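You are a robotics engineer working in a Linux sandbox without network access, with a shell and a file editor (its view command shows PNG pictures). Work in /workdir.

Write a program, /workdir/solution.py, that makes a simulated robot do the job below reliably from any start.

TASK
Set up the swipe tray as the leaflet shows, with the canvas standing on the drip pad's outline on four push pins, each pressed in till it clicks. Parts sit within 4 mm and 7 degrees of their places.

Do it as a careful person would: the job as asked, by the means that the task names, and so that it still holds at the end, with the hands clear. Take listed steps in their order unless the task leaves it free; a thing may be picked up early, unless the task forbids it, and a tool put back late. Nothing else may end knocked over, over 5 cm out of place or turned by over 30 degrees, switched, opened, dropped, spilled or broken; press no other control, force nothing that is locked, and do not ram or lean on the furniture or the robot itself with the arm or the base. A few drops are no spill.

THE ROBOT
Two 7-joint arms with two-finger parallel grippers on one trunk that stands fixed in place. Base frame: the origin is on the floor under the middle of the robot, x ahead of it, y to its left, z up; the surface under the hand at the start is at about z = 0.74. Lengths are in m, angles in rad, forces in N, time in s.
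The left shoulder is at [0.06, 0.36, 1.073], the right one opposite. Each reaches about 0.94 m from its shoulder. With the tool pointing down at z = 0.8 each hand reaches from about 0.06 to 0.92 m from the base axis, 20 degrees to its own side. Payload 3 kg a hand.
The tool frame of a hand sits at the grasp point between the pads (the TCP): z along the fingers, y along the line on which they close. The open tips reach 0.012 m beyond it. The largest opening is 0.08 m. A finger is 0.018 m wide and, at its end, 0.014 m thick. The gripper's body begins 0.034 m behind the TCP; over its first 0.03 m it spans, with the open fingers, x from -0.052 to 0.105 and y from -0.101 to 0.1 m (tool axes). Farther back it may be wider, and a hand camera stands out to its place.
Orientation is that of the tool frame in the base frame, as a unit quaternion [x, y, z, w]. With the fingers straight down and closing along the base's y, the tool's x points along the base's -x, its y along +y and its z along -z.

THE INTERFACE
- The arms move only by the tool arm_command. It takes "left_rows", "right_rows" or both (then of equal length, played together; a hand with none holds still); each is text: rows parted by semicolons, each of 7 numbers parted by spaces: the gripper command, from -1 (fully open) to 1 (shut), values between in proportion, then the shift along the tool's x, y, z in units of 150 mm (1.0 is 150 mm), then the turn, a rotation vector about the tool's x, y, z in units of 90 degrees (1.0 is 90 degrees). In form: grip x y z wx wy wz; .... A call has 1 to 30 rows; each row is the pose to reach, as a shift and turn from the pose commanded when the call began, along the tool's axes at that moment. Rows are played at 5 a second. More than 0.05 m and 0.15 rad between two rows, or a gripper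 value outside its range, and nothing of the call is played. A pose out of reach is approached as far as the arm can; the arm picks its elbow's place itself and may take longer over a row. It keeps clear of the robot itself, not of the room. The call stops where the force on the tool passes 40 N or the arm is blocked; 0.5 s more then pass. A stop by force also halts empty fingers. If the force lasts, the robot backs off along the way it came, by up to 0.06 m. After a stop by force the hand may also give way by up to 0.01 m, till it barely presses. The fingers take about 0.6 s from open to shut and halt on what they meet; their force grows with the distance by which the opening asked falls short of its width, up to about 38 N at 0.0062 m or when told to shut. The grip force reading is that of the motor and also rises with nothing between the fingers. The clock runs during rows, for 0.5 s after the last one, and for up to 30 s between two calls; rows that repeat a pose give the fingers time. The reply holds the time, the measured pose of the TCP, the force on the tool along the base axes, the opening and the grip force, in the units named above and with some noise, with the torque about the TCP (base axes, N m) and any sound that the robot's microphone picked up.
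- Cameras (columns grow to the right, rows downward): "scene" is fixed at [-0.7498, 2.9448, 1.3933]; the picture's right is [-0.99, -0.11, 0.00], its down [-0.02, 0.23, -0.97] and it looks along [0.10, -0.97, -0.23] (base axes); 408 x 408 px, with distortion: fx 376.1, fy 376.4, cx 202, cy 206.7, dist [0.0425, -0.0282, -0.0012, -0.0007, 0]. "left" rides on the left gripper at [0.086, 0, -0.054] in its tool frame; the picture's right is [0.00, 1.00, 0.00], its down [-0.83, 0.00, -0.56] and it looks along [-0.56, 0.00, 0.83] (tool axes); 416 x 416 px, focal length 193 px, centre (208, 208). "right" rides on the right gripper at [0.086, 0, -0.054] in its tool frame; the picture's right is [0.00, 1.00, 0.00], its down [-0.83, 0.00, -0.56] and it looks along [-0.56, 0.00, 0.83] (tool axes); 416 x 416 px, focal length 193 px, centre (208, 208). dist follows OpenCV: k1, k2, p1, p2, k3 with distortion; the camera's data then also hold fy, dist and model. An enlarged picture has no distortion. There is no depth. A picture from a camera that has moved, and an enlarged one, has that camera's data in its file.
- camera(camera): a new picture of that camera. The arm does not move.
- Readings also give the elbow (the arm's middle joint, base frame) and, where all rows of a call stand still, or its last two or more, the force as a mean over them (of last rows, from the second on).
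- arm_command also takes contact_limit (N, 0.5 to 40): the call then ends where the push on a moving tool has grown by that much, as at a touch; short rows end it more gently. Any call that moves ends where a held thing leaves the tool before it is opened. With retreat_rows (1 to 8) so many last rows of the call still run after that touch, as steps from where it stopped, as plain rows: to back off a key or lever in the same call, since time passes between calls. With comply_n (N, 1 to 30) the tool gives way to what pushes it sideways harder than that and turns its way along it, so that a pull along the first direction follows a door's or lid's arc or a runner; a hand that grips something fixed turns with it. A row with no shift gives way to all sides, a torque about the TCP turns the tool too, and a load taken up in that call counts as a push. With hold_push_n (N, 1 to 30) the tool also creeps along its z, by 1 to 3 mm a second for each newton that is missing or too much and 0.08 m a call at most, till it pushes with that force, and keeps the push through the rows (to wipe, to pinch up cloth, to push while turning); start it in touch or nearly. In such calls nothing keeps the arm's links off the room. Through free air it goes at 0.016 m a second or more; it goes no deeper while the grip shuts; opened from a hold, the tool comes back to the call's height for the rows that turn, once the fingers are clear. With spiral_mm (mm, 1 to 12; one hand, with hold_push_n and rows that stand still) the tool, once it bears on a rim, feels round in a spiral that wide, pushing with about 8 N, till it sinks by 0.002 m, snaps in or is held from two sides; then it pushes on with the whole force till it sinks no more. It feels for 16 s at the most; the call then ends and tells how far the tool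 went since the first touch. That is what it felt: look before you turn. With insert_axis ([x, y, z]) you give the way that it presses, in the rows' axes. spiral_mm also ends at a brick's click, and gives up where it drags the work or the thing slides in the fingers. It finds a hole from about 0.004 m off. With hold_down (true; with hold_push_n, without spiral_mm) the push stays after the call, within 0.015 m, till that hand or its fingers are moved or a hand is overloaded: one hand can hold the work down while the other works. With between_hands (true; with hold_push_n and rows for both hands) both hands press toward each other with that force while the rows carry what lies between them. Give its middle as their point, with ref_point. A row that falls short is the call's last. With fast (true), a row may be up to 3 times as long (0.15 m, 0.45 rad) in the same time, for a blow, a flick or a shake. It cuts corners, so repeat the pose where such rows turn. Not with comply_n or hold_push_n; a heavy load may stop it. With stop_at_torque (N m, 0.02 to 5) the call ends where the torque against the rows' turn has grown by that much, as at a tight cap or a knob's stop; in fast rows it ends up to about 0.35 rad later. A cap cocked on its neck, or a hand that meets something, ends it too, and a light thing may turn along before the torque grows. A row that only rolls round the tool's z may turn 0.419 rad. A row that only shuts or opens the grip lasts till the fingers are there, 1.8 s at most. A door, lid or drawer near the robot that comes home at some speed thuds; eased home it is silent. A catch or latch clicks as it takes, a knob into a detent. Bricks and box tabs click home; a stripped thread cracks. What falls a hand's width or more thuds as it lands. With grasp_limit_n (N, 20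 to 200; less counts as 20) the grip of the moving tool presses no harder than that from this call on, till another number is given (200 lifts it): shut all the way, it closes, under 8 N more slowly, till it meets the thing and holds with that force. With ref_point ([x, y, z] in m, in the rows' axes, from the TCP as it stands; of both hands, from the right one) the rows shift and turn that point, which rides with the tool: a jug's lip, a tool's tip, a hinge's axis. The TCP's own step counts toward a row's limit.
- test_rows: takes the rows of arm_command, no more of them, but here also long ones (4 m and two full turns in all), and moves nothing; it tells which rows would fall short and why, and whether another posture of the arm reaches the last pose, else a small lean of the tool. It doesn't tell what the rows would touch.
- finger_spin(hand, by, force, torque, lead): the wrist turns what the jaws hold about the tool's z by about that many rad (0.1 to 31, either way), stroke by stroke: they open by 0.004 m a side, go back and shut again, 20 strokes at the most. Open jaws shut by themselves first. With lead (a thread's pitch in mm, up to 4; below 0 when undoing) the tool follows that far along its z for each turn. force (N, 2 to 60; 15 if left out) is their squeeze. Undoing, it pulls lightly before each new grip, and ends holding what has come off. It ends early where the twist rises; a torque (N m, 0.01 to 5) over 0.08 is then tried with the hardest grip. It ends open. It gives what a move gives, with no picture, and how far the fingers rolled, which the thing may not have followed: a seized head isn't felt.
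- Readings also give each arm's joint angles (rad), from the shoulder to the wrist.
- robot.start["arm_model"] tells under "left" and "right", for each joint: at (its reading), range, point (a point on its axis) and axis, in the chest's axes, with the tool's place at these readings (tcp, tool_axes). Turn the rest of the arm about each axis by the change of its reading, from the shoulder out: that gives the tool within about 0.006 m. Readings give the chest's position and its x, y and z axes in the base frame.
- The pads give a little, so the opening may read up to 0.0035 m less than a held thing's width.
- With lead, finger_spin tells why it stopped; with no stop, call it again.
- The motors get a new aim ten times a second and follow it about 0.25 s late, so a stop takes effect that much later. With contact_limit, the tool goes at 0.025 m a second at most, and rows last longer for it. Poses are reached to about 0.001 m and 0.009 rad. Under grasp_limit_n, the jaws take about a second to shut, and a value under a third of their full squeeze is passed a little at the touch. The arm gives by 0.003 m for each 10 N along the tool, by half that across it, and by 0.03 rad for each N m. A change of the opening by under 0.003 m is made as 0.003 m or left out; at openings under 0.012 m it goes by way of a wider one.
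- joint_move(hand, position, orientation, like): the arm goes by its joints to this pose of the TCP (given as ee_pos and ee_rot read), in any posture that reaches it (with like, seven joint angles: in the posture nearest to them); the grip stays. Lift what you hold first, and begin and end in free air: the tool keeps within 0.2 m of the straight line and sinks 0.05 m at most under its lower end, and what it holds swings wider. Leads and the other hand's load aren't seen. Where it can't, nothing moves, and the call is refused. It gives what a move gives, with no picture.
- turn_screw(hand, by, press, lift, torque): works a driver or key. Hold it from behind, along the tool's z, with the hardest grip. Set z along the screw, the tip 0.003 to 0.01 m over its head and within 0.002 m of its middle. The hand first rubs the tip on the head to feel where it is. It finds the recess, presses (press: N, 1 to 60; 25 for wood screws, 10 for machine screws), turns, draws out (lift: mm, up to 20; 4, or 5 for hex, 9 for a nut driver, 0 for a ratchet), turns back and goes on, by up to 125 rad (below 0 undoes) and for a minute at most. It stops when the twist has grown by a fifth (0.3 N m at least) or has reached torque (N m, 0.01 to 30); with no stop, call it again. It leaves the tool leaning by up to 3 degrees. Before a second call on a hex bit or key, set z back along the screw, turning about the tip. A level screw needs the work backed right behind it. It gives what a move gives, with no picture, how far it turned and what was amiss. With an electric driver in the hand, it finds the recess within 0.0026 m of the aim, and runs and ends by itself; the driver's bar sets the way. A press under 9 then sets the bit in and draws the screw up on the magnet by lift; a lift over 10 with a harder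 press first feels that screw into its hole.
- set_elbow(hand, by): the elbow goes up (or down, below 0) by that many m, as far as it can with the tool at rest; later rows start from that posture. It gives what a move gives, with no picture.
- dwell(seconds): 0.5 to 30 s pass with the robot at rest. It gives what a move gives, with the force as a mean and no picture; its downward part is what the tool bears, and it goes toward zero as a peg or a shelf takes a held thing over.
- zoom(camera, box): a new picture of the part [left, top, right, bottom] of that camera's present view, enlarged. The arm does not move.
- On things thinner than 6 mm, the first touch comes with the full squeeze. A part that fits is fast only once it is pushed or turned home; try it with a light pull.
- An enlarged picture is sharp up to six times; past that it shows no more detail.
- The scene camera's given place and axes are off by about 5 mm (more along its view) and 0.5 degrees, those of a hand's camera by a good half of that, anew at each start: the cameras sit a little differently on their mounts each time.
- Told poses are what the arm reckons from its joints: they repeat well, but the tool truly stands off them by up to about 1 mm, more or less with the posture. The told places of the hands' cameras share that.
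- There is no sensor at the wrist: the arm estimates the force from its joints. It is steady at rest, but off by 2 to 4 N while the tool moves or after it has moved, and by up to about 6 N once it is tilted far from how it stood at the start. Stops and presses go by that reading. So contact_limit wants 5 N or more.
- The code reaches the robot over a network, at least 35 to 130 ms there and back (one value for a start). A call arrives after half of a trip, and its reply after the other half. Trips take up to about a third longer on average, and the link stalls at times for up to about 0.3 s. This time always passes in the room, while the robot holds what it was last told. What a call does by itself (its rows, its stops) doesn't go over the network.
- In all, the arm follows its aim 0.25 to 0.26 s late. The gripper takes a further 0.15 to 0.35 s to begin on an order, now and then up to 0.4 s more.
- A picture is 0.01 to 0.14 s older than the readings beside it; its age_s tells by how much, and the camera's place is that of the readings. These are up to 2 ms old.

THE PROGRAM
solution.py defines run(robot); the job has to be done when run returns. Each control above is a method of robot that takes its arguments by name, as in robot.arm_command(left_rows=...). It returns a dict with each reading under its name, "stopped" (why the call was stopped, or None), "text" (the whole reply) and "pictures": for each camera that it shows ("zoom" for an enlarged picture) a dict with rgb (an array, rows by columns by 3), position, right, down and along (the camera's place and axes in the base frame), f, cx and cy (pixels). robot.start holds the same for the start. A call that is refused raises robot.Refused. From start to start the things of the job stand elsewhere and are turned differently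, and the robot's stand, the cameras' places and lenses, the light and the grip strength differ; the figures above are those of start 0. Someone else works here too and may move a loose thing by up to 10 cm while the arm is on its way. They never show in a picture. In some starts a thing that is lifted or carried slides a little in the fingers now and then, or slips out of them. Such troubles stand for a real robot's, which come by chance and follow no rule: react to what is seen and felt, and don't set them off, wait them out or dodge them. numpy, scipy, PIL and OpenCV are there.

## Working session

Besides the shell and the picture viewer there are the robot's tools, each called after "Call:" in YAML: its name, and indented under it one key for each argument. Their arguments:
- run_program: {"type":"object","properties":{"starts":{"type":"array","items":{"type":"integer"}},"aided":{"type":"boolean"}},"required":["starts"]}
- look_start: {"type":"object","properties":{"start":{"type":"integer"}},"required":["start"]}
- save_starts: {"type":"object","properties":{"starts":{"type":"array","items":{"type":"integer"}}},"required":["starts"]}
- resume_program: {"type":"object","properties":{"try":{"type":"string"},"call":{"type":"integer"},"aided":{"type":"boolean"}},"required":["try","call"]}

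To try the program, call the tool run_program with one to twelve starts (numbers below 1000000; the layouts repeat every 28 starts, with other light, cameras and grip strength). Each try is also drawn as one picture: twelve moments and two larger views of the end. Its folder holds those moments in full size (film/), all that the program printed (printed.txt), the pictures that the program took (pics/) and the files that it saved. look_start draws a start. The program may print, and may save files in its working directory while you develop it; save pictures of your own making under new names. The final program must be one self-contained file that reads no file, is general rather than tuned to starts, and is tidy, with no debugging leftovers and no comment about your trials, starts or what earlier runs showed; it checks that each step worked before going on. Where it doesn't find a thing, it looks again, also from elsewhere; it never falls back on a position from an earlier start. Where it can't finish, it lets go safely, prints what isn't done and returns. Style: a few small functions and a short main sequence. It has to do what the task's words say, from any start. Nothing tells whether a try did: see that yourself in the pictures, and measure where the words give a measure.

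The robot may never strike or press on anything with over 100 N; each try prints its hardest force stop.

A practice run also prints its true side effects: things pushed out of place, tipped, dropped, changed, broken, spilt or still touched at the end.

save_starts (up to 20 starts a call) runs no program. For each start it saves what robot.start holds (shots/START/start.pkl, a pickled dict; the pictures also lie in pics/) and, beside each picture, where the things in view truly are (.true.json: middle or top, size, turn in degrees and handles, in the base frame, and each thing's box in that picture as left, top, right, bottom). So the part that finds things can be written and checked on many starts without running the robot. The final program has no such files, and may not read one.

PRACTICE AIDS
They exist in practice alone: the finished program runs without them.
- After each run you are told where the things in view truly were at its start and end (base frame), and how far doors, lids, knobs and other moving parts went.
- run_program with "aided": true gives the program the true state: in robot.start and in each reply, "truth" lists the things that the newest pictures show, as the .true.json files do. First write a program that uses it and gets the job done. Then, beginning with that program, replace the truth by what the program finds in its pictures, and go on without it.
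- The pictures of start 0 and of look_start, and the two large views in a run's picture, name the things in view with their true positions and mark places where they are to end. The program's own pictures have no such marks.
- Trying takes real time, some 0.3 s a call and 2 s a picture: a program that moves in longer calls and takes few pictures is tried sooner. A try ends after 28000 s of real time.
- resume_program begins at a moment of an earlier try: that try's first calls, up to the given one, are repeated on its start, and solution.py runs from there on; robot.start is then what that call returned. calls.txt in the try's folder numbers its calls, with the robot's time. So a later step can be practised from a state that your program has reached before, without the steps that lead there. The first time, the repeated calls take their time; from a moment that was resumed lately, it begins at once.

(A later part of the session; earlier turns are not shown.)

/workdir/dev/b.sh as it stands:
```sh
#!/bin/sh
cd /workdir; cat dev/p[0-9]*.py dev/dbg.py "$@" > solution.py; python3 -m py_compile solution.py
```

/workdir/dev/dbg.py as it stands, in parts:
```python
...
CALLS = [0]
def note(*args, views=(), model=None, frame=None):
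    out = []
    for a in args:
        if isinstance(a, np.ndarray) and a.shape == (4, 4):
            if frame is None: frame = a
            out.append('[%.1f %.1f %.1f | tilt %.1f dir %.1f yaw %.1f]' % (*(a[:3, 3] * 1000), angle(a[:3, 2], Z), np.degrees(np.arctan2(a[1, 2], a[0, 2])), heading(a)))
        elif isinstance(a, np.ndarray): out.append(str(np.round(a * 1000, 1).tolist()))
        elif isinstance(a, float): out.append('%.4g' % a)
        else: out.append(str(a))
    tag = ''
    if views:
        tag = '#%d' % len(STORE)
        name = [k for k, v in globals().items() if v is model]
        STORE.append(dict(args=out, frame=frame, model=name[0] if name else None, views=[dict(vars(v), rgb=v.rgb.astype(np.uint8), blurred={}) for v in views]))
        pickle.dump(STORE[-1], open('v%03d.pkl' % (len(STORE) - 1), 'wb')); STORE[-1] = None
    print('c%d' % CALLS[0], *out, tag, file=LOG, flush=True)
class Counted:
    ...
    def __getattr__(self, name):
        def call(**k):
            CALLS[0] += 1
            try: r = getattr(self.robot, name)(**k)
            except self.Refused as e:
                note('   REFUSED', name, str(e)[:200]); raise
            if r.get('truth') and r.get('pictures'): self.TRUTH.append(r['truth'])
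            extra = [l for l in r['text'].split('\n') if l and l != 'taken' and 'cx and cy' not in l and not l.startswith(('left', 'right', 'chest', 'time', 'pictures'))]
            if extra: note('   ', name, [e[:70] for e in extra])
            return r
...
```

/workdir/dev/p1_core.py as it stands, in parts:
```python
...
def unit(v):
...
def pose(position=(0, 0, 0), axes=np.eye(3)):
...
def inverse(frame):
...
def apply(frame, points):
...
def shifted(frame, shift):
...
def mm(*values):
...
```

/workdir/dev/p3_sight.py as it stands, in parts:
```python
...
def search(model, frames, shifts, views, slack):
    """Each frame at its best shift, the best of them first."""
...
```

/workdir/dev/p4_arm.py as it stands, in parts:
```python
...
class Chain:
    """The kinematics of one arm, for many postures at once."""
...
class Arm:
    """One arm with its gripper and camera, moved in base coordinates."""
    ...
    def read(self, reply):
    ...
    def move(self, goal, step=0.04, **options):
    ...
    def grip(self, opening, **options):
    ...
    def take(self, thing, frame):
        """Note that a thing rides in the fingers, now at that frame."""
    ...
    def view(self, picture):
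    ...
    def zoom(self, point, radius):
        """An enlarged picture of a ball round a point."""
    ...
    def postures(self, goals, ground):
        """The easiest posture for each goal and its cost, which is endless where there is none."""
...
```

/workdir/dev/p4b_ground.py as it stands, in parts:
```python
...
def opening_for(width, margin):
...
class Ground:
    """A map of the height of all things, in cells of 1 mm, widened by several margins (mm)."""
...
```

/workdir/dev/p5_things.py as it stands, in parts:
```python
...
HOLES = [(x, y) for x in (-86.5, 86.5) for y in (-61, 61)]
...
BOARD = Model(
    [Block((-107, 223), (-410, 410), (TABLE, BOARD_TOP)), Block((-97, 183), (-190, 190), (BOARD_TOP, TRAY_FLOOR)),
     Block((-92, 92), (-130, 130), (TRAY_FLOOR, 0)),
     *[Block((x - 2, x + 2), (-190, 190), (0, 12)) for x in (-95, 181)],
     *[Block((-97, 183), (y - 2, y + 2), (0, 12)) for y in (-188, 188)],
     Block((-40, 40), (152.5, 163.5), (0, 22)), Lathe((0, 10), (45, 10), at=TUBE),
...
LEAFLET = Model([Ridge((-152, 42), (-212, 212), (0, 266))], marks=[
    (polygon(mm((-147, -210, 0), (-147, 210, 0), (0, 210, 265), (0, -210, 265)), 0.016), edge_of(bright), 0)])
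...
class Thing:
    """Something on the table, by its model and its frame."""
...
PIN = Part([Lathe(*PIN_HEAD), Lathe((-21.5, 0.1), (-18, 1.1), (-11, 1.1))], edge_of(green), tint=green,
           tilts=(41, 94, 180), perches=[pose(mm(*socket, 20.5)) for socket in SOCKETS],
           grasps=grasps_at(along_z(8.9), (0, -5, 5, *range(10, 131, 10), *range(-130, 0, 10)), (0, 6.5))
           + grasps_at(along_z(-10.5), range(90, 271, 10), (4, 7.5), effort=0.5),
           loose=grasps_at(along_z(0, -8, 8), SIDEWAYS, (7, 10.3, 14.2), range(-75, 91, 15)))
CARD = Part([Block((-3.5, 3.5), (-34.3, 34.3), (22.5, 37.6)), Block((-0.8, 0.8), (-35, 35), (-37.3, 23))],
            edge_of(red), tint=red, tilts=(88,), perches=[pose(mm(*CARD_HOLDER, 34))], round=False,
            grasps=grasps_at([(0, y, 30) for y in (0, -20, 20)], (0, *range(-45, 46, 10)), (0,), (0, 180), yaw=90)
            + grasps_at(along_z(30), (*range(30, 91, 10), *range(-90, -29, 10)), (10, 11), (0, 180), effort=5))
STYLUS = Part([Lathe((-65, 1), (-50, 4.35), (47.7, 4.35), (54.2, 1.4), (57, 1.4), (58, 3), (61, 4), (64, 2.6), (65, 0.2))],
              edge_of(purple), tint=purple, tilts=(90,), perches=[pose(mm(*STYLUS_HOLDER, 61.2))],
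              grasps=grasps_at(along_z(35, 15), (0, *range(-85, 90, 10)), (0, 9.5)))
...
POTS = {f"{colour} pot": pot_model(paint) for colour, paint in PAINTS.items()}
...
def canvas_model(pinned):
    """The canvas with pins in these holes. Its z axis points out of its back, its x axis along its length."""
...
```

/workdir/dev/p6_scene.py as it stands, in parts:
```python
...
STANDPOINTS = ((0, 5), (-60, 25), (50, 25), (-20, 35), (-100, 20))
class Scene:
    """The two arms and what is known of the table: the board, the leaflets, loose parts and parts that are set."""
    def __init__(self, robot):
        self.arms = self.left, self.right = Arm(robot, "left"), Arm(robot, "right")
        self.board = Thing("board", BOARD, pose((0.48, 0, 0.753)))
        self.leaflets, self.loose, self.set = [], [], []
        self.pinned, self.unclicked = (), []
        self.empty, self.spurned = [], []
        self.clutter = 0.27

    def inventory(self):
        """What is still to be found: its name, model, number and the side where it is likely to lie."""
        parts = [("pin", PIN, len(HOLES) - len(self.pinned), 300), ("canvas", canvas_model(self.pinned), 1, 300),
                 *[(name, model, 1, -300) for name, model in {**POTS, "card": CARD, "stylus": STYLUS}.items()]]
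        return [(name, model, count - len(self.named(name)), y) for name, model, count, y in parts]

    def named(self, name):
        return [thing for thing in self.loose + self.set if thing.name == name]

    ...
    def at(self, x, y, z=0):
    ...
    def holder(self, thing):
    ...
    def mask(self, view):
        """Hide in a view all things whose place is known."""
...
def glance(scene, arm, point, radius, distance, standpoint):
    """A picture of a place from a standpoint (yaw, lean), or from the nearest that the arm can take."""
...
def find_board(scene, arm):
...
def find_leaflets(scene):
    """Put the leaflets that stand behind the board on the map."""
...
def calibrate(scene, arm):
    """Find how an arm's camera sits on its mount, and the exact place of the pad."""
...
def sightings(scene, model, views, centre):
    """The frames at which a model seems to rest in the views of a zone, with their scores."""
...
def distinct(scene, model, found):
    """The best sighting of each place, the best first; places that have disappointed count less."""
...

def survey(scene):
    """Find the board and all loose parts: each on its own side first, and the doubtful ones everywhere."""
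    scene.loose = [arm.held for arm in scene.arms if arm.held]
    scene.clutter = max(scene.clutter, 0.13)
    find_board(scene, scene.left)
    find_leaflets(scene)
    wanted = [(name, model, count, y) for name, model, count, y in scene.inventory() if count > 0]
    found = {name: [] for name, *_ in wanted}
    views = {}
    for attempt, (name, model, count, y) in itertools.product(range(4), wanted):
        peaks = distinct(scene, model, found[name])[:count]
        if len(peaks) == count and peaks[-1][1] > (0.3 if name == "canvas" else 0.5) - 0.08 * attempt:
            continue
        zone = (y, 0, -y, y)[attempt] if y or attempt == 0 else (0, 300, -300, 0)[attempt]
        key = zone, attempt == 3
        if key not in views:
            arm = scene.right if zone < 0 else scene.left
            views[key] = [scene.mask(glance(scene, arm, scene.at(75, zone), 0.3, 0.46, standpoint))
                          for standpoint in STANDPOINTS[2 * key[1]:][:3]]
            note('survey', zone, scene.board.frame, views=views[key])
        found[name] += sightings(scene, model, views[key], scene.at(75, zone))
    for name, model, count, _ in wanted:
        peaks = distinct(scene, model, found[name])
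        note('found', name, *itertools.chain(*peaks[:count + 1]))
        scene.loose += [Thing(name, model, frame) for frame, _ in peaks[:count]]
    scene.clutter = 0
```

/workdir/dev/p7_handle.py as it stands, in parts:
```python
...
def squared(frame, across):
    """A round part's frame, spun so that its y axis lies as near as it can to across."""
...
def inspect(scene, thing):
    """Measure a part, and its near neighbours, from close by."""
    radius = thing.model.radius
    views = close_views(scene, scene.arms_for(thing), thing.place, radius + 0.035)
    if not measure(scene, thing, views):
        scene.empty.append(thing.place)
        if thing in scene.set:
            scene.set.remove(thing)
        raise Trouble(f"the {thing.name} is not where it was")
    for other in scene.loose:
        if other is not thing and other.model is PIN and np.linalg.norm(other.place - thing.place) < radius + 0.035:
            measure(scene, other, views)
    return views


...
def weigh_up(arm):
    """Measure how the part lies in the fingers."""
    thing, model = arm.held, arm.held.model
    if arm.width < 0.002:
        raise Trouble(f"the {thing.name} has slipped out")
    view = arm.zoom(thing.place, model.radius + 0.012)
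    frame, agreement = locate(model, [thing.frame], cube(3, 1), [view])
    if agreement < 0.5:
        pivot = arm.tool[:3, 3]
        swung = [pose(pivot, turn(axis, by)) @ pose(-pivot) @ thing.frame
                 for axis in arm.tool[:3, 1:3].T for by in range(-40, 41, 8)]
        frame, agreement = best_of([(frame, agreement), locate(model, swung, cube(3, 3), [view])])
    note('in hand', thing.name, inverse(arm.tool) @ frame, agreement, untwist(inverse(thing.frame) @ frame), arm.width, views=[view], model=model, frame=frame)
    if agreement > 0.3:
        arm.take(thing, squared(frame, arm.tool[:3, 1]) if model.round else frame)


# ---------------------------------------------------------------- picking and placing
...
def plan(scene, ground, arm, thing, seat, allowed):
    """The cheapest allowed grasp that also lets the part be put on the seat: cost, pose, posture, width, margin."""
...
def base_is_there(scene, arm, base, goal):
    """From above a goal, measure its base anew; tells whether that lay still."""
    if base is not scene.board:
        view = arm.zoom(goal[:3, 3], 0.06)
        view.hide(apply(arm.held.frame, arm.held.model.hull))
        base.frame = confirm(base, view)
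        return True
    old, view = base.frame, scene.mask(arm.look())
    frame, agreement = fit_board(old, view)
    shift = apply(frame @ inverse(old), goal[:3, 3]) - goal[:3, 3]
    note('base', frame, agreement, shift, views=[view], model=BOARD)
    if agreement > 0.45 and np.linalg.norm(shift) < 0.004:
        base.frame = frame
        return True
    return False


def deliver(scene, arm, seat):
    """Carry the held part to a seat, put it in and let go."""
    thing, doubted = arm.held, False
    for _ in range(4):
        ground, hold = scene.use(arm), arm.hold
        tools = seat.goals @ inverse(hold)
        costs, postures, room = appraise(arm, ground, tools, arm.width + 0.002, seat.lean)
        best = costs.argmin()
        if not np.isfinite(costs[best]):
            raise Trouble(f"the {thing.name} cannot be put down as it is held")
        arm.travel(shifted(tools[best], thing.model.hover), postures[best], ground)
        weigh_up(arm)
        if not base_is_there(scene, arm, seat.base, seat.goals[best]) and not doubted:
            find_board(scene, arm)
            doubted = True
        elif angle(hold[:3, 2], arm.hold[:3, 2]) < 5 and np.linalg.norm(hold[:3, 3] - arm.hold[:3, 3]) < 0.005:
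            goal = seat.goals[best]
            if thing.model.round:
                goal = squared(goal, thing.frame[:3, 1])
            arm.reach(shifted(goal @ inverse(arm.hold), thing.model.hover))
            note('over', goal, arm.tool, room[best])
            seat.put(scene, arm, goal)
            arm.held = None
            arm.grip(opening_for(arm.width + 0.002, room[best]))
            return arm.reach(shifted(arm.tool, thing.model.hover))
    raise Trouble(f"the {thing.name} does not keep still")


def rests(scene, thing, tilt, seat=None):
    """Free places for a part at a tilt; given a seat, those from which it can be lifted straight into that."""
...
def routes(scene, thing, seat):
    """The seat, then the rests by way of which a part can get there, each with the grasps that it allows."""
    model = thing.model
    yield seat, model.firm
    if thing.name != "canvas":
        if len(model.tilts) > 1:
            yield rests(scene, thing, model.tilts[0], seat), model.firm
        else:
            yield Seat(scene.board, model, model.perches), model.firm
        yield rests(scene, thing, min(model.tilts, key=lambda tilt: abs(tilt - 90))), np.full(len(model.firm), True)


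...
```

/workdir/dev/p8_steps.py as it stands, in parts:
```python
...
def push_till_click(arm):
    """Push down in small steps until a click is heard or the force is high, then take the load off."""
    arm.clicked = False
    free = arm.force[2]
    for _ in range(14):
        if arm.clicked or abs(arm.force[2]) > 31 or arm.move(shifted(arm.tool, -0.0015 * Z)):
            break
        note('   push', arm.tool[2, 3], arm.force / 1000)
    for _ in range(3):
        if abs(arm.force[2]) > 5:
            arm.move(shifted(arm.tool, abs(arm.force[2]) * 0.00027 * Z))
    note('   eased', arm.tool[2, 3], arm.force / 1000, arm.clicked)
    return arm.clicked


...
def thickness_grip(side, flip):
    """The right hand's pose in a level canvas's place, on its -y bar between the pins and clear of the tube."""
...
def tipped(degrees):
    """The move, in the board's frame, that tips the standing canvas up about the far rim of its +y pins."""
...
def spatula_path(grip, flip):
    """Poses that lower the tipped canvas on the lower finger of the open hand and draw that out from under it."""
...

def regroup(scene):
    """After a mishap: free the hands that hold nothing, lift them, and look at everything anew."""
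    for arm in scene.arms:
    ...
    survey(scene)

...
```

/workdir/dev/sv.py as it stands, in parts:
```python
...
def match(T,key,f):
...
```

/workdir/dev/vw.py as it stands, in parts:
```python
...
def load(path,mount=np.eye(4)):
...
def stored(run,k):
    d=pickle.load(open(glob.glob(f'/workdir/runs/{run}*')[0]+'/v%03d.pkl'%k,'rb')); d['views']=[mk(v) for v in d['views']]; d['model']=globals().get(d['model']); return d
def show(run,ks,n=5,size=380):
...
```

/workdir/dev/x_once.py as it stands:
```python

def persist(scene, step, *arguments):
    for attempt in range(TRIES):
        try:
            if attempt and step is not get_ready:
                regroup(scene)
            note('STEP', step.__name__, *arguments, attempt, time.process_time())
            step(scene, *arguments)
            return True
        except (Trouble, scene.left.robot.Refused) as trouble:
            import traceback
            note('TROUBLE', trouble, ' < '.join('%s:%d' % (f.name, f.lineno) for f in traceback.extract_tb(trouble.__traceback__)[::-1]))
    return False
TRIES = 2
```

```bash
cd /workdir; python3 - <<'E'
s=open('dev/p6_scene.py').read()
old=s[s.index('    def inventory(self):'):s.index('    def named(self')]
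new='''    def missing(self):
        """The name, model and number of the parts that are still to be found."""
        parts = [("pin", PIN, len(HOLES) - len(self.pinned)), ("canvas", canvas_model(self.pinned), 1),
                 *[(name, model, 1) for name, model in {**POTS, "card": CARD, "stylus": STYLUS}.items()]]
        return [(name, model, count - len(self.named(name))) for name, model, count in parts
                if count > len(self.named(name))]

    def lose(self, thing):
        """Forget where a part is, all but the zone in which to look for it first."""
        for things in (self.loose, self.set):
            if thing in things and not self.holder(thing):
                things.remove(thing)
                self.zones[thing.name] = np.clip(round(apply(inverse(self.board.frame), thing.place)[1] / 0.15), -2, 2) * 150

'''
s=s.replace(old,new)
s=s.replace("        self.clutter = 0.27\n",'''        self.zones = {"pin": 300, "canvas": 300}
        self.focus = None
        self.clutter = 0.27
''')
old=s[s.index('def survey(scene):'):]
new='''def survey(scene):
    """Find the missing parts: each in its likeliest zone first, and the doubtful ones everywhere."""
    scene.clutter = max(scene.clutter, 0.13)
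    find_board(scene, scene.left)
    views, things = {}, []
    for name, model, count in scene.missing():
        likely, found = scene.zones.get(name, -300), []
        zones = sorted({likely, -300, 0, 300}, key=lambda zone: abs(zone - likely))
        for attempt, (zone, first) in enumerate([(zone, 0) for zone in zones] + [(likely, 2)]):
            if (zone, first) not in views:
                arm = scene.right if zone < 0 else scene.left
                views[zone, first] = [scene.mask(glance(scene, arm, scene.at(75, zone), 0.3, 0.46, standpoint))
                                      for standpoint in STANDPOINTS[first:first + 3]]
                note('survey', zone, scene.board.frame, views=views[zone, first])
            found += sightings(scene, model, views[zone, first], scene.at(75, zone))
            peaks = distinct(scene, model, found)[:count]
            if len(peaks) == count and peaks[-1][1] > (0.3 if name == "canvas" else 0.4) - 0.04 * attempt:
                break
        note('found', name, *itertools.chain(*distinct(scene, model, found)[:count + 1]))
        things += [Thing(name, model, frame) for frame, _ in peaks]
    scene.loose += things
    scene.clutter = 0
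'''
s=s.replace(old,new)
open('dev/p6_scene.py','w').write(s)

s=open('dev/p7_handle.py').read()
s=s.replace('''    radius = thing.model.radius
    views = close_views''','''    radius, scene.focus = thing.model.radius, thing
    views = close_views''')
s=s.replace('''        if thing in scene.set:
            scene.set.remove(thing)
''','')
s=s.replace('''    if agreement > 0.3:
        arm.take(thing, squared(''','''    if agreement > 0.3:
        sight = unit(frame[:3, 3] - view.eye)
        frame = shifted(frame, np.clip((thing.place - frame[:3, 3]) @ sight, -0.002, 0.002) * sight)
        arm.take(thing, squared(''')
s=s.replace('''        yield rests(scene, thing, min(model.tilts, key=lambda tilt: abs(tilt - 90))), np.full(len(model.firm), True)
''','''        lying = min(model.tilts, key=lambda tilt: abs(tilt - 90))
        for tilt in (lying, lying + 20, lying - 20):
            yield rests(scene, thing, tilt), np.full(len(model.firm), True)
        if scene.holder(thing):
            yield rests(scene, thing, thing.tilt), None
''')
s=s.replace('''        view = arm.zoom(goal[:3, 3], 0.06)
''','''        view, scene.focus = arm.zoom(goal[:3, 3], 0.06), base
''')
s=s.replace('''            arm.held = None
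            arm.grip(opening_for(''','''            arm.held, scene.focus = None, thing
            arm.grip(opening_for(''')
open('dev/p7_handle.py','w').write(s)

s=open('dev/p8_steps.py').read()
old=s[s.index('def regroup(scene):'):]
new='''def regroup(scene, thorough):
    """After a mishap: lift the hands, and look anew for the part in question, or else for all."""
    for arm in scene.arms:
        if arm.held and arm.width < 0.002:
            scene.focus, arm.held = arm.held, None
        if not arm.held and arm.opening < 0.002:
            arm.grip(min(arm.width + 0.012, 0.08))
        if arm.tool[2, 3] < scene.at(0, 0, 130)[2]:
            arm.move(shifted(arm.tool, 0.06 * Z))
    for thing in [scene.focus, *scene.loose * thorough]:
        scene.lose(thing)
    survey(scene)


def get_ready(scene):
    find_board(scene, scene.left)
    find_leaflets(scene)
    for arm in scene.arms:
        calibrate(scene, arm)
    find_leaflets(scene)
    survey(scene)
'''
s=s.replace(old,new).replace("    free = arm.force[2]\n","")
open('dev/p8_steps.py','w').write(s)
s=open('dev/p9_main.py').read()
s=s.replace("regroup(scene)","regroup(scene, thorough=attempt % 3 == 0)")
open('dev/p9_main.py','w').write(s)

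s=open('dev/x_once.py').read()
s=s.replace("regroup(scene)","regroup(scene, thorough=attempt % 3 == 0)").replace("            step(scene, *arguments)","            save_state(scene)\n            step(scene, *arguments)")
open('dev/x_once.py','w').write(s)
open('dev/dbg.py','a').write('''
def save_state(scene):
    things = scene.loose + scene.set
    state = dict(board=scene.board.frame, leaflets=[t.frame for t in scene.leaflets], loose=[(t.name, t.frame) for t in scene.loose], set=[(t.name, t.frame) for t in scene.set],
                 plain={k: getattr(scene, k) for k in ('pinned', 'unclicked', 'empty', 'spurned', 'zones', 'clutter')},
                 arms=[dict({k: v for k, v in vars(a).items() if k not in ('robot', 'chain', 'held')}, chain=vars(a.chain), held=things.index(a.held) if a.held in things else None) for a in scene.arms])
    pickle.dump(state, open('s%04d.pkl' % CALLS[0], 'wb'))
def load_state(robot, state):
    scene = Scene.__new__(Scene); vars(scene).update(state['plain']); scene.focus = None
    model = lambda n: {**POTS, 'card': CARD, 'stylus': STYLUS, 'pin': PIN}.get(n) or canvas_model(scene.pinned)
    scene.board = Thing('board', BOARD, state['board']); scene.leaflets = [Thing('leaflet', LEAFLET, f) for f in state['leaflets']]
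    scene.loose, scene.set = [[Thing(n, model(n), f) for n, f in state[k]] for k in ('loose', 'set')]
    arms = []
    for d in state['arms']:
        a = Arm.__new__(Arm); vars(a).update(d); a.robot = robot; a.chain = Chain.__new__(Chain); vars(a.chain).update(d['chain'])
        a.held = None if d['held'] is None else (scene.loose + scene.set)[d['held']]; arms.append(a)
    scene.arms = scene.left, scene.right = arms
    return scene
''')
E
cat > dev/lg.py <<'E'
import sys,glob,re
# usage: lg.py RUN [regex] [from] [to]
for d in sorted(glob.glob(f'/workdir/runs/{sys.argv[1]}*')):
    pat=sys.argv[2] if len(sys.argv)>2 else 'STEP|TROUBLE|REFUSED|plan.*[0-9]$|eased'
    a,b=(int(sys.argv[3]) if len(sys.argv)>3 else 0),(int(sys.argv[4]) if len(sys.argv)>4 else 99999)
    print('==',d.split('/')[-1])
    for l in open(d+'/log.txt'):
        m=re.match(r'c(\d+)',l)
        if m and a<=int(m[1])<=b and re.search(pat,l):
            l=l.rstrip().replace('| tilt ','t').replace(' dir ',' d').replace(' yaw ',' y').replace(', ',' ')
            l=re.sub(r' t0\.[0-4] d\S+',' t0',l); l=re.sub(r'([dy]-?\d+)\.\d',r'\1',l) if 'canvas' not in l and 'b' not in l[:12] else l
            print(l[:230])
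E
cat > dev/rs.sh <<'E'
#!/bin/sh
# rs.sh RUN CALL 'python statements using scene' : build a solution that resumes from a saved state
cd /workdir; python3 - "$@" <<'P'
import sys,glob,base64
run,call,code=sys.argv[1:4]
b=base64.b64encode(open(glob.glob(f'runs/{run}*')[0]+'/s%04d.pkl'%int(call),'rb').read())
open('/tmp/x_resume.py','w').write(f'''
def run(robot):
    import base64
    robot = Counted(robot); CALLS[0] = {call}
    scene = load_state(robot, pickle.loads(base64.b64decode({b!r})))
'''+''.join('    '+l+'\n' for l in code.split('\n')))
P
dev/b.sh dev/x_once.py /tmp/x_resume.py
E
chmod +x dev/rs.sh; dev/b.sh dev/x_once.py; PYTHONPATH=. python3 -c "
from dev.vw import *
show('017',[17,22,24,46,51,52,57,26],4,380)"; head -5 runs/017_start0/calls.txt | cut -c1-200
```

```text
1 1.2 s arm_command
2 3.4 s joint_move
3 4.5 s arm_command
4 6.8 s joint_move
5 6.8 s zoomTraceback (most recent call last):
  File "<string>", line 2, in <module>
    from dev.vw import *
  File "/workdir/dev/vw.py", line 2, in <module>
    for _f in sorted(glob.glob('/workdir/dev/p[0-9]*.py')): exec(compile(open(_f).read(),_f,'exec'))
                                                            ~~~~^^^^^^^^^^^^^^^^^^^^^^^^^^^^^^^^^^^^
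  File "/workdir/dev/p1_core.py", line 5, in <module>
    import cv2
ModuleNotFoundError: No module named 'cv2'
```

```bash
cd /workdir; python3 - <<'E'
from dev.vw import *
show('017',[17,22,24,46,51,52,57,26],5,300)
E
sed -n '245,247p' runs/017_start0/calls.txt
```

```text
245 431.4 s joint_move
246 431.4 s zoom
247 438.5 s joint_move
```

View /tmp/a.png

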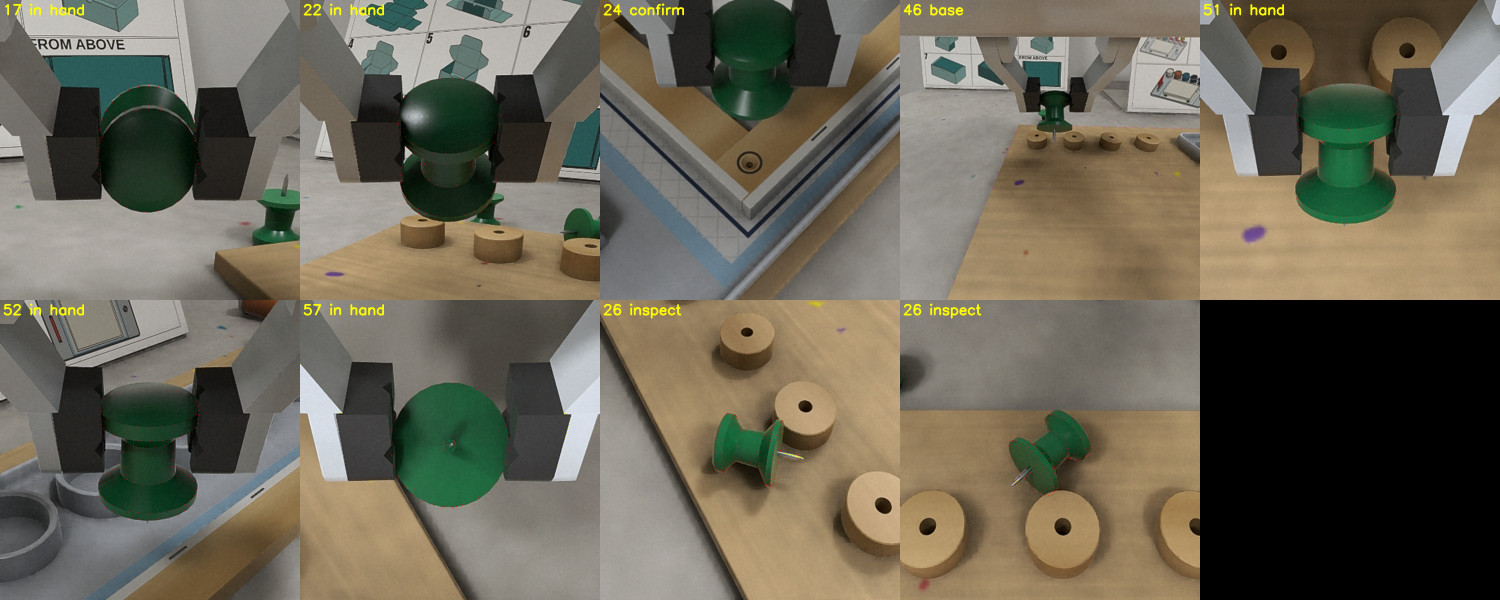

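Call:
run_program:
  starts: [0]

```text
start 0: the program crashed; ended at 674 s after 372 calls; force stops 1, the hardest at 40 N; side effects: sw canvas is still touched; picture: runs/018_start0/film.png
truly, at the start (base frame, m): small blank canvas middle [0.49, 0.27, 0.757], turned 0.0 degrees; white paint pot middle [0.516, -0.283, 0.771], turned 25.0 degrees; copper paint pot middle [0.749, -0.365, 0.761], turned 46.0 degrees; teal paint pot middle [0.608, -0.362, 0.771], turned -77.0 degrees; navy paint pot middle [0.398, -0.299, 0.771], turned -76.0 degrees; umber paint pot middle [0.519, -0.419, 0.771], turned 114.0 degrees; swipe card middle [0.667, -0.3, 0.787], turned 0.0 degrees; dotting stylus middle [0.665, -0.396, 0.814], turned -90.0 degrees; giant push pin middle [0.512, 0.399, 0.752], turned 14.0 degrees; giant push pin middle [0.652, 0.423, 0.752], turned 70.0 degrees; giant push pin middle [0.671, 0.253, 0.761], turned -122.0 degrees; giant push pin middle [0.719, 0.332, 0.756], turned -25.0 degrees; swipe tray middle [0.52, -0.035, 0.773], turned -90.0 degrees; swipe board middle [0.535, -0.035, 0.767], turned -90.0 degrees; swipe tray leaflet middle [0.869, -0.048, 0.873], turned -91.0 degrees
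truly, at the end (base frame, m): small blank canvas middle [0.475, -0.017, 0.884], turned -90.0 degrees; copper paint pot middle [0.749, -0.365, 0.761], turned 46.0 degrees; teal paint pot middle [0.608, -0.362, 0.771], turned -77.0 degrees; navy paint pot middle [0.398, -0.299, 0.771], turned -76.0 degrees; umber paint pot middle [0.519, -0.419, 0.771], turned 114.0 degrees; yellow paint pot middle [0.398, -0.486, 0.761], turned -161.0 degrees; swipe card middle [0.667, -0.3, 0.787], turned 0.0 degrees; dotting stylus middle [0.665, -0.396, 0.814], turned -90.0 degrees; giant push pin middle [0.536, -0.104, 0.896], turned 33.0 degrees; giant push pin middle [0.414, 0.061, 0.842], turned 90.0 degrees; giant push pin middle [0.414, -0.104, 0.895], turned 28.0 degrees; giant push pin middle [0.536, 0.061, 0.842], turned -1.0 degrees; swipe tray middle [0.52, -0.035, 0.773], turned -90.0 degrees; swipe board middle [0.535, -0.035, 0.767], turned -90.0 degrees; swipe tray leaflet middle [0.869, -0.048, 0.873], turned -91.0 degrees
Traceback (most recent call last):
  File "solution.py", line 1646, in run
    scene.park(arm)
    ~~~~~~~~~~^^^^^
  File "solution.py", line 930, in park
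    arm.go(turned(pose(place, DOWN), (0, -45, 45)), self.ground())
    ~~~~~~^^^^^^^^^^^^^^^^^^^^^^^^^^^^^^^^^^^^^^^^^^^^^^^^^^^^^^^^
  File "solution.py", line 606, in go
    self.travel(goals[costs.argmin()], postures[costs.argmin()], ground)
    ~~~~~~~~~~~^^^^^^^^^^^^^^^^^^^^^^^^^^^^^^^^^^^^^^^^^^^^^^^^^^^^^^^^^
  File "solution.py", line 620, in travel
    raise Trouble(f"the {self.side} arm finds no free way")
<run_path>.Trouble: the right arm finds no free way
```

```bash
cd /workdir; python3 dev/lg.py 018
```

```text
== 018_start0
c0 STEP get_ready 0 0.698
c42 STEP pin_canvas 0 33.91
c114    eased 0.791 [0.9 -0.2 4.8] True
c165    eased 0.7904 [1.2 0.2 3.3] True
c238    eased 0.7916 [1.2 -0.4 3.6] True
c251 TROUBLE the pin has been moved confirm:1141 < pick:1247 < advance:1354 < install:1369 < pin_canvas:1443 < persist:1710
c261 STEP pin_canvas 1 112.6
c336    eased 0.7975 [1.6 -1.4 3.1] True
c342 STEP stand_canvas 0 151.8
c371 TROUBLE the right hand was held up reach:638 < stand_up:1529 < stand_canvas:1577 < persist:1710
c371 TROUBLE the right arm finds no free way travel:620 < go:606 < park:930 < use:934 < glance:950 < find_board:980 < survey:1056 < regroup:1611 < persist:1707
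```

```bash
cd /workdir; python3 dev/lg.py 018 'inspect|confirm|plan|found|feel|push|heard|over|grip' 244 342; python3 dev/lg.py 018 . 342 372
```

```text
== 018_start0
c244 inspect canvas [476.2 -35.5 761.0 t0 y90.0] 0.719 [0.2 -0.5 -0.3] #54
c248 inspect pin [719.3 331.2 751.2 t179.8 d165 y174] 0.7276 [1.8 1.8 -0.3] #55
c248 plan pin 0 left inf
c248 plan pin 0 right inf
c248 plan pin 1 left inf
c248 plan pin 1 right inf
c248 plan pin 2 left 5.78
c248 plan pin 2 right inf
c251 confirm pin [718.8 330.7 751.2 t179.8 d165 y180] 0.1567 [-0.6 -0.4 -0.0] #56
c251 TROUBLE the pin has been moved confirm:1141 < pick:1247 < advance:1354 < install:1369 < pin_canvas:1443 < persist:1710
c261 found pin [746.6 260.3 751.5 t180.0 d0 y180] 0.9786
c265 inspect canvas [476.3 -35.4 761.0 t0 y90.0] 0.7193 [0.1 0.1 0.0] #58
c269 inspect pin [745.3 260.8 751.0 t179.8 d173 y-177] 0.7085 [-1.3 0.5 -0.4] #59
c269 plan pin 0 left inf
c269 plan pin 0 right inf
c269 plan pin 1 left inf
c269 plan pin 1 right inf
c269 plan pin 2 left 5.755
c269 plan pin 2 right inf
c272 confirm pin [744.6 260.6 751.0 t179.8 d172 y179] 0.5619 [-0.6 -0.3 0.0] #60
c274 gripped left pin [746.9 266.2 766.1 t130.3 d-105 y-104] [-7.9 0.1 14.0 t49.7 d-179 y80] 0.02468 0.0233 4
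c287 over [586.4 208.2 763.3 t114.0 d-29 y150] [576.0 213.0 825.2 t155.8 d-20 y154] 8
c294 inspect pin [584.6 213.4 760.7 t93.9 d-25 y116] 0.7073 [-1.3 4.4 -2.4] #66
c294 plan pin 0 left inf
c294 plan pin 0 right inf
c294 plan pin 1 left 3.562
c297 confirm pin [584.4 213.7 760.7 t93.9 d-25 y154] 0.677 [-0.2 0.3 0.0] #67
c299 gripped left pin [595.2 208.7 765.9 t156.0 d154 y154] [8.5 -0.2 9.5 t110.1 d180 y-179] 0.02208 0.0211 2
c309 over [532.3 264.3 765.8 t41.0 d-120 y-119] [530.5 262.5 828.1 t151.0 d-119 y59] 8
c316 inspect pin [536.8 263.2 766.1 t39.1 d-99 y-99] 0.781 [4.9 -0.9 -0.2] #73
c316 plan pin 0 left 2.704
c319 confirm pin [537.4 263.8 766.1 t39.1 d-98 y-98] 0.8168 [0.6 0.5 0.0] #74
c321 gripped left pin [535.5 254.5 777.6 t146.0 d81 y81] [0.9 -0.0 14.5 t174.9 d-179 y180] 0.02208 0.0211 4
c326 confirm canvas [476.5 -35.2 761.0 t0 y90.1] 0.653 [0.2 0.2 -0.0] #77
c326 over [415.4 51.2 781.2 t0 y-60] [414.9 50.9 846.6 t174.9 d-67 y119] 8
c329 feel [0.0 0.0 0.0] [0.2 -0.6 5.8] [-0.3 0.8 6.2]
c330    push 0.8014 [-1.3 1.9 12.5]
c331    push 0.801 [-1.4 1.8 13.6]
c332    push 0.8003 [-1.2 0.9 15.2]
c333    push 0.7986 [-1.8 -0.3 14.2]
c334     arm_command ['heard: snap' 'stops so far: 1 the hardest at 40 N']
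c334    push 0.7975 [-2.4 0.1 15.5]
c342 inspect canvas [476.1 -35.3 761.4 t0 y90.0] 0.6918 [-0.4 -0.1 0.3] #78
== 018_start0
c342 inspect canvas [476.1 -35.3 761.4 t0 y90.0] 0.6918 [-0.4 -0.1 0.3] #78
c342 STEP stand_canvas 0 151.8
c343     joint_move ['stops so far: 1 the hardest at 40 N']
c345     joint_move ['stops so far: 1 the hardest at 40 N']
c346 inspect canvas [476.0 -35.2 761.3 t0 y90.0] 0.6911 [-0.1 0.1 -0.1] #79
c346 takes [754.9 1784.0 738.0 inf] [1386.0 689.9 inf 766.1] [0.0 0.2 0.1 2.6 1.6 1.5 -1.2]
c347     joint_move ['stops so far: 1 the hardest at 40 N']
c348     arm_command ['stops so far: 1 the hardest at 40 N']
c349 confirm canvas [476.1 -35.2 761.3 t0 y90.0] 0.6701 [0.0 -0.0 -0.0] #80
c350     arm_command ['stops so far: 1 the hardest at 40 N']
c351     arm_command ['stops so far: 1 the hardest at 40 N']
c351 gripped left canvas [495.9 52.7 769.8 t179.7 d-153.5 y179.8] [19.5 -87.9 8.8 t179.8 d-93.0 y89.7] 0.026 0.0247 4
c352     arm_command ['stops so far: 1 the hardest at 40 N']
c353 in hand canvas [19.8 -88.2 8.2 t179.7 d-139.7 y90.0] 0.5273 [-0.2 0.3 0.6 3.9 0.1 -4.3] 0.0247 #81
c354     arm_command ['stops so far: 1 the hardest at 40 N']
c355     arm_command ['stops so far: 1 the hardest at 40 N']
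c356     joint_move ['stops so far: 1 the hardest at 40 N']
c357 in hand canvas [19.8 -87.7 8.2 t179.8 d-159.3 y89.9] 0.558 [0.6 0.1 0.1 -1.0 2.3 1.4] 0.0247 #82
c358     dwell ['stops so far: 1 the hardest at 40 N']
c359 weight [-1.2 -0.2 0.0] #83
c360     arm_command ['stops so far: 1 the hardest at 40 N']
c361     arm_command ['stops so far: 1 the hardest at 40 N']
c363 taken 0.0168 [-0.2 0.2 -2.3] [0.4 0.4 -1.2] #84
c364     arm_command ['stops so far: 1 the hardest at 40 N']
c365     arm_command ['stops so far: 1 the hardest at 40 N']
c366     joint_move ['stops so far: 1 the hardest at 40 N']
c366 roll [-0.0 0.2 0.1 2.6 1.6 1.5 -1.2] 1
c367     arm_command ['stops so far: 1 the hardest at 40 N']
c367 rolled [-0.0 0.3 0.1 2.4 1.6 1.5 2.0] [477.1 -35.6 953.0 t179.0 d-43 y89] 0.0168
c368 rolled [473.0 -36.8 954.1 t179.4 d2 y89] 0.5243 [-4.1 -1.2 1.1] #85
c369 board [476.3 -36.3 752.8 t0 y0.1] 0.5377 [-0.3 -0.7 0.0] #86
c370     arm_command ['stops so far: 1 the hardest at 40 N']
c371     arm_command ['stops so far: 1 the hardest at 40 N']
c371 TROUBLE the right hand was held up reach:638 < stand_up:1529 < stand_canvas:1577 < persist:1710
c371 TROUBLE the right arm finds no free way travel:620 < go:606 < park:930 < use:934 < glance:950 < find_board:980 < survey:1056 < regroup:1611 < persist:1707
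c372     joint_move ['stops so far: 1 the hardest at 40 N']
```

```bash
cd /workdir; sed -i "s/not l.startswith(('left', /not l.startswith(('stops so', 'left', /" dev/dbg.py; python3 - <<'E'
from dev.vw import *
show('018',[83,84,85,86],5,300)
class Rb: pass
r=Rb(); r.start=pickle.load(open('shots/0/start.pkl','rb')); right=Arm(r,'right')
for bx,by in ((477,-35),(377,-85),(477,115),(577,-35),(427,115),(577,65),(377,65)):
    B=pose(mm(bx,by,752.8)); g=Ground([Thing('b',BOARD,B)],0.74)
    print(bx,by)
    for side,flip in itertools.product((-1,1),(-1,1)):
        grip=thickness_grip(-side,-flip)
        P=np.array([B@pose(mm(0,0,200))@thickness_grip(side,flip), shifted(B@tipped(25)@pose(mm(0,0,31.5))@grip,0.04*Z), B@spatula_path(grip,-flip)[-5]])
        q,c=right.postures(P,g)
        print('  ',side,flip,np.round(c,2),*[np.round(x,1) for x in q])
E
```

```text
Traceback (most recent call last):
  File "<stdin>", line 2, in <module>
  File "/workdir/dev/vw.py", line 54, in show
    im=(big(v,d['model'],d['frame'],2) if d['model'] else cv2.resize(bgr(v),None,fx=2,fy=2))
        ~~~^^^^^^^^^^^^^^^^^^^^^^^^^^^
  File "/workdir/dev/vw.py", line 41, in big
    for i,(pp,n,cu,w) in enumerate(m.edges(f,v,fine)):
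                                   ^^^^^^^
AttributeError: 'SourceFileLoader' object has no attribute 'edges'
```

View /tmp/a.png

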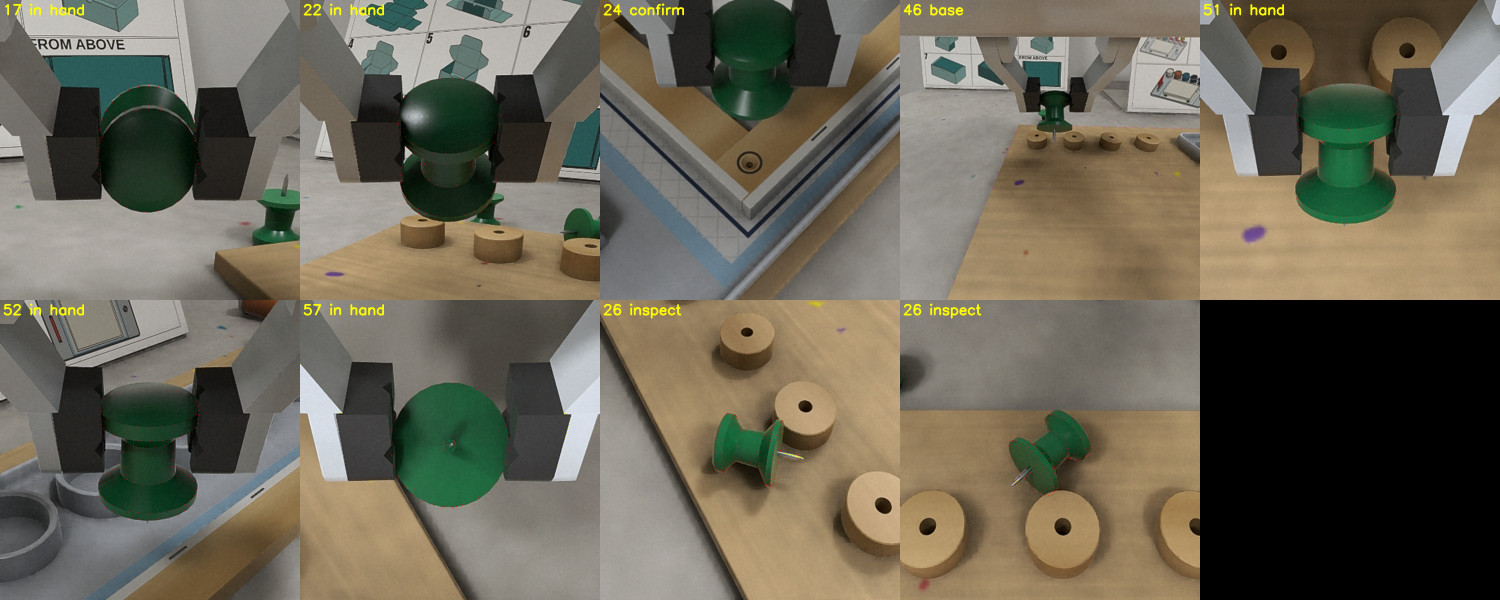

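```bash
cd /workdir; python3 - <<'E'
s=open('dev/dbg.py').read()
s=s.replace("name = [k for k, v in globals().items() if v is model]","name = [k for k, v in {**globals(), **POTS}.items() if v is model and v is not None] or ([tuple(tuple(np.round(s.at[:2] * 1000, 1).tolist()) for s in model.solids[5:])] if model else [])")
open('dev/dbg.py','w').write(s)
s=open('dev/vw.py').read()
s=s.replace("d['model']=globals().get(d['model']); return d","m=d['model']; d['model']=canvas_model(m) if isinstance(m,tuple) else canvas_model(tuple(HOLES)) if m is None and 'canvas' in d['args'] else {**globals(),**POTS}.get(m) if m and m[0]!='_' else None; return d")
open('dev/vw.py','w').write(s)
E
python3 - <<'E'
from dev.vw import *
show('018',[83,84,85,86],5,300)
class Rb: pass
r=Rb(); r.start=pickle.load(open('shots/0/start.pkl','rb')); right=Arm(r,'right')
for bx,by in ((477,-35),(377,-85),(477,115),(577,-35),(577,65),(377,65)):
    B=pose(mm(bx,by,752.8)); g=Ground([Thing('b',BOARD,B)],0.74)
    print(bx,by)
    for side,flip in itertools.product((-1,1),(-1,1)):
        grip=thickness_grip(-side,-flip)
        P=np.array([B@pose(mm(0,0,200))@thickness_grip(side,flip), shifted(B@tipped(25)@pose(mm(0,0,31.5))@grip,0.04*Z), B@spatula_path(grip,-flip)[-5]])
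        q,c=right.postures(P,g)
        print('  ',side,flip,np.round(c,2),*[np.round(x[[1,2,3,4,5,6]],1) for x in q])
E
```

```text
477 -35
   -1 -1 [0.73  inf 0.75] [ 0.2  0.1  2.6  1.6  1.5 -1.2] [ 1.   0.9  1.9 -2.4 -0.5 -0.7] [ 1.   1.   2.4 -0.4  0.1 -2.9]
   -1 1 [1.78 0.67 0.63] [0.2 0.1 2.6 1.6 1.5 1.9] [ 0.3  0.2  2.4  1.5  1.  -1. ] [ 0.5  0.4  2.3  1.4  0.6 -1. ]
   1 -1 [0.71  inf  inf] [ 0.3  0.1  2.4  1.6  1.5 -1.1] [ 1.   0.9  2.2 -2.2 -0.5 -1. ] [ 0.3 -0.   2.5  1.7  0.7 -3.6]
   1 1 [ inf 0.72 0.72] [ 1.4  1.   1.9 -2.5 -0.5 -0.8] [ 0.1  0.1  2.6  1.6  1.  -1.1] [ 0.3  0.3  2.5  1.6  0.6 -1.1]
377 -85
   -1 -1 [1.08  inf 1.89] [ 0.  -0.1  2.9  1.5  1.6 -1.3] [-1.  -2.2  2.3 -2.4 -0.5 -0.9] [0.3 0.2 2.6 1.6 0.7 1.9]
   -1 1 [1.75 0.73 0.72] [ 0.  -0.1  2.9  1.5  1.6  1.8] [ 0.   0.   2.7  1.6  1.1 -1.1] [ 0.3  0.2  2.6  1.6  0.7 -1.2]
   1 -1 [0.71 2.12 1.62] [ 0.1 -0.   2.7  1.5  1.6 -1.2] [ 0.9  0.9  2.6 -2.1 -0.5 -1.3] [0.2 0.3 2.8 1.8 0.7 1.8]
   1 1 [1.62 1.25 0.95] [ 0.1 -0.   2.7  1.5  1.6  1.9] [-0.1 -0.1  2.9  1.6  1.1 -1.2] [ 0.2  0.2  2.8  1.8  0.7 -1.3]
477 115
   -1 -1 [0.87 2.22 0.75] [ 0.3  0.3  2.5  2.   1.3 -1.2] [ 1.1  0.9  1.8 -2.2 -0.5 -0.8] [ 1.2  0.9  2.1 -1.   0.1 -2.2]
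   -1 1 [1.78 0.75 0.66] [0.3 0.5 2.5 1.9 1.3 1.9] [ 0.4  0.4  2.2  1.7  0.8 -1. ] [ 0.7  0.6  2.1  1.4  0.3 -0.8]
   1 -1 [0.81 1.13 0.81] [ 0.4  0.3  2.3  1.9  1.3 -1.1] [ 1.2  1.   2.2 -1.7 -0.3 -1.5] [ 1.   0.8  2.3 -1.1 -0.2 -1.9]
   1 1 [2.12 0.83 0.78] [0.5 0.6 2.3 1.8 1.2 2. ] [ 0.3  0.3  2.4  1.9  0.8 -1.1] [ 0.5  0.3  2.2  1.8  0.5 -1. ]
577 -35
   -1 -1 [0.7  1.05 0.77] [ 0.4  0.1  2.3  1.6  1.5 -1.1] [ 1.4  1.3  2.2 -0.4  0.4 -3. ] [ 1.2  1.1  2.1 -0.6  0.4 -2.8]
   -1 1 [ inf 0.6  0.51] [ 1.4  1.   1.8 -2.5 -0.5 -0.7] [ 0.5  0.3  2.1  1.4  1.  -0.9] [ 0.6  0.4  2.   1.1  0.6 -0.7]
   1 -1 [0.68  inf 0.74] [ 0.5  0.2  2.1  1.5  1.5 -1. ] [ 1.1  0.8  1.8 -2.5 -0.5 -0.7] [ 1.1  1.   2.3 -0.5  0.2 -2.8]
   1 1 [ inf 0.65 0.59] [ 1.4  1.   1.4 -2.5 -0.5 -0.6] [ 0.3  0.3  2.3  1.5  1.  -1. ] [ 0.5  0.4  2.2  1.3  0.6 -0.9]
577 65
   -1 -1 [0.76 1.03 0.73] [ 0.4  0.3  2.2  1.7  1.3 -1.1] [ 1.4  1.3  2.1 -0.4  0.3 -2.8] [ 1.1  1.   2.  -0.1  0.2 -3. ]
   -1 1 [ inf 0.64 0.51] [ 1.5  1.1  1.7 -2.4 -0.5 -0.8] [ 0.6  0.4  2.   1.4  0.8 -0.8] [ 0.7  0.5  1.9  1.   0.5 -0.6]
   1 -1 [0.73  inf 0.74] [ 0.6  0.4  2.   1.7  1.3 -1. ] [ 1.1  0.8  1.7 -2.3 -0.5 -0.7] [ 1.2  1.   2.2 -0.8  0.1 -2.4]
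   1 1 [ inf 0.7  0.61] [ 1.5  1.   1.3 -2.5 -0.5 -0.6] [ 0.4  0.4  2.2  1.6  0.8 -0.9] [ 0.6  0.6  2.1  1.3  0.4 -0.8]
377 65
   -1 -1 [1.05 1.03 0.94] [ 0.1  0.1  2.8  2.   1.4 -1.3] [ 1.2  1.   2.4 -1.6 -0.2 -1.7] [ 0.9  0.7  2.5 -1.  -0.3 -2. ]
   -1 1 [1.71 0.83 0.81] [0.1 0.3 2.8 2.  1.4 1.8] [ 0.2  0.3  2.5  1.9  0.9 -1.1] [ 0.4  0.2  2.4  1.9  0.6 -1.1]
   1 -1 [0.85 1.84 1.33] [ 0.2  0.2  2.6  1.9  1.4 -1.3] [ 1.   1.   2.8 -0.8 -0.5 -2.4] [0.5 0.9 2.5 2.1 0.3 1.6]
   1 1 [1.72 0.96 0.95] [0.2 0.3 2.6 1.9 1.4 1.9] [ 0.1  0.2  2.7  2.1  0.9 -1.2] [ 0.3  0.   2.6  2.1  0.6 -1.2]
```

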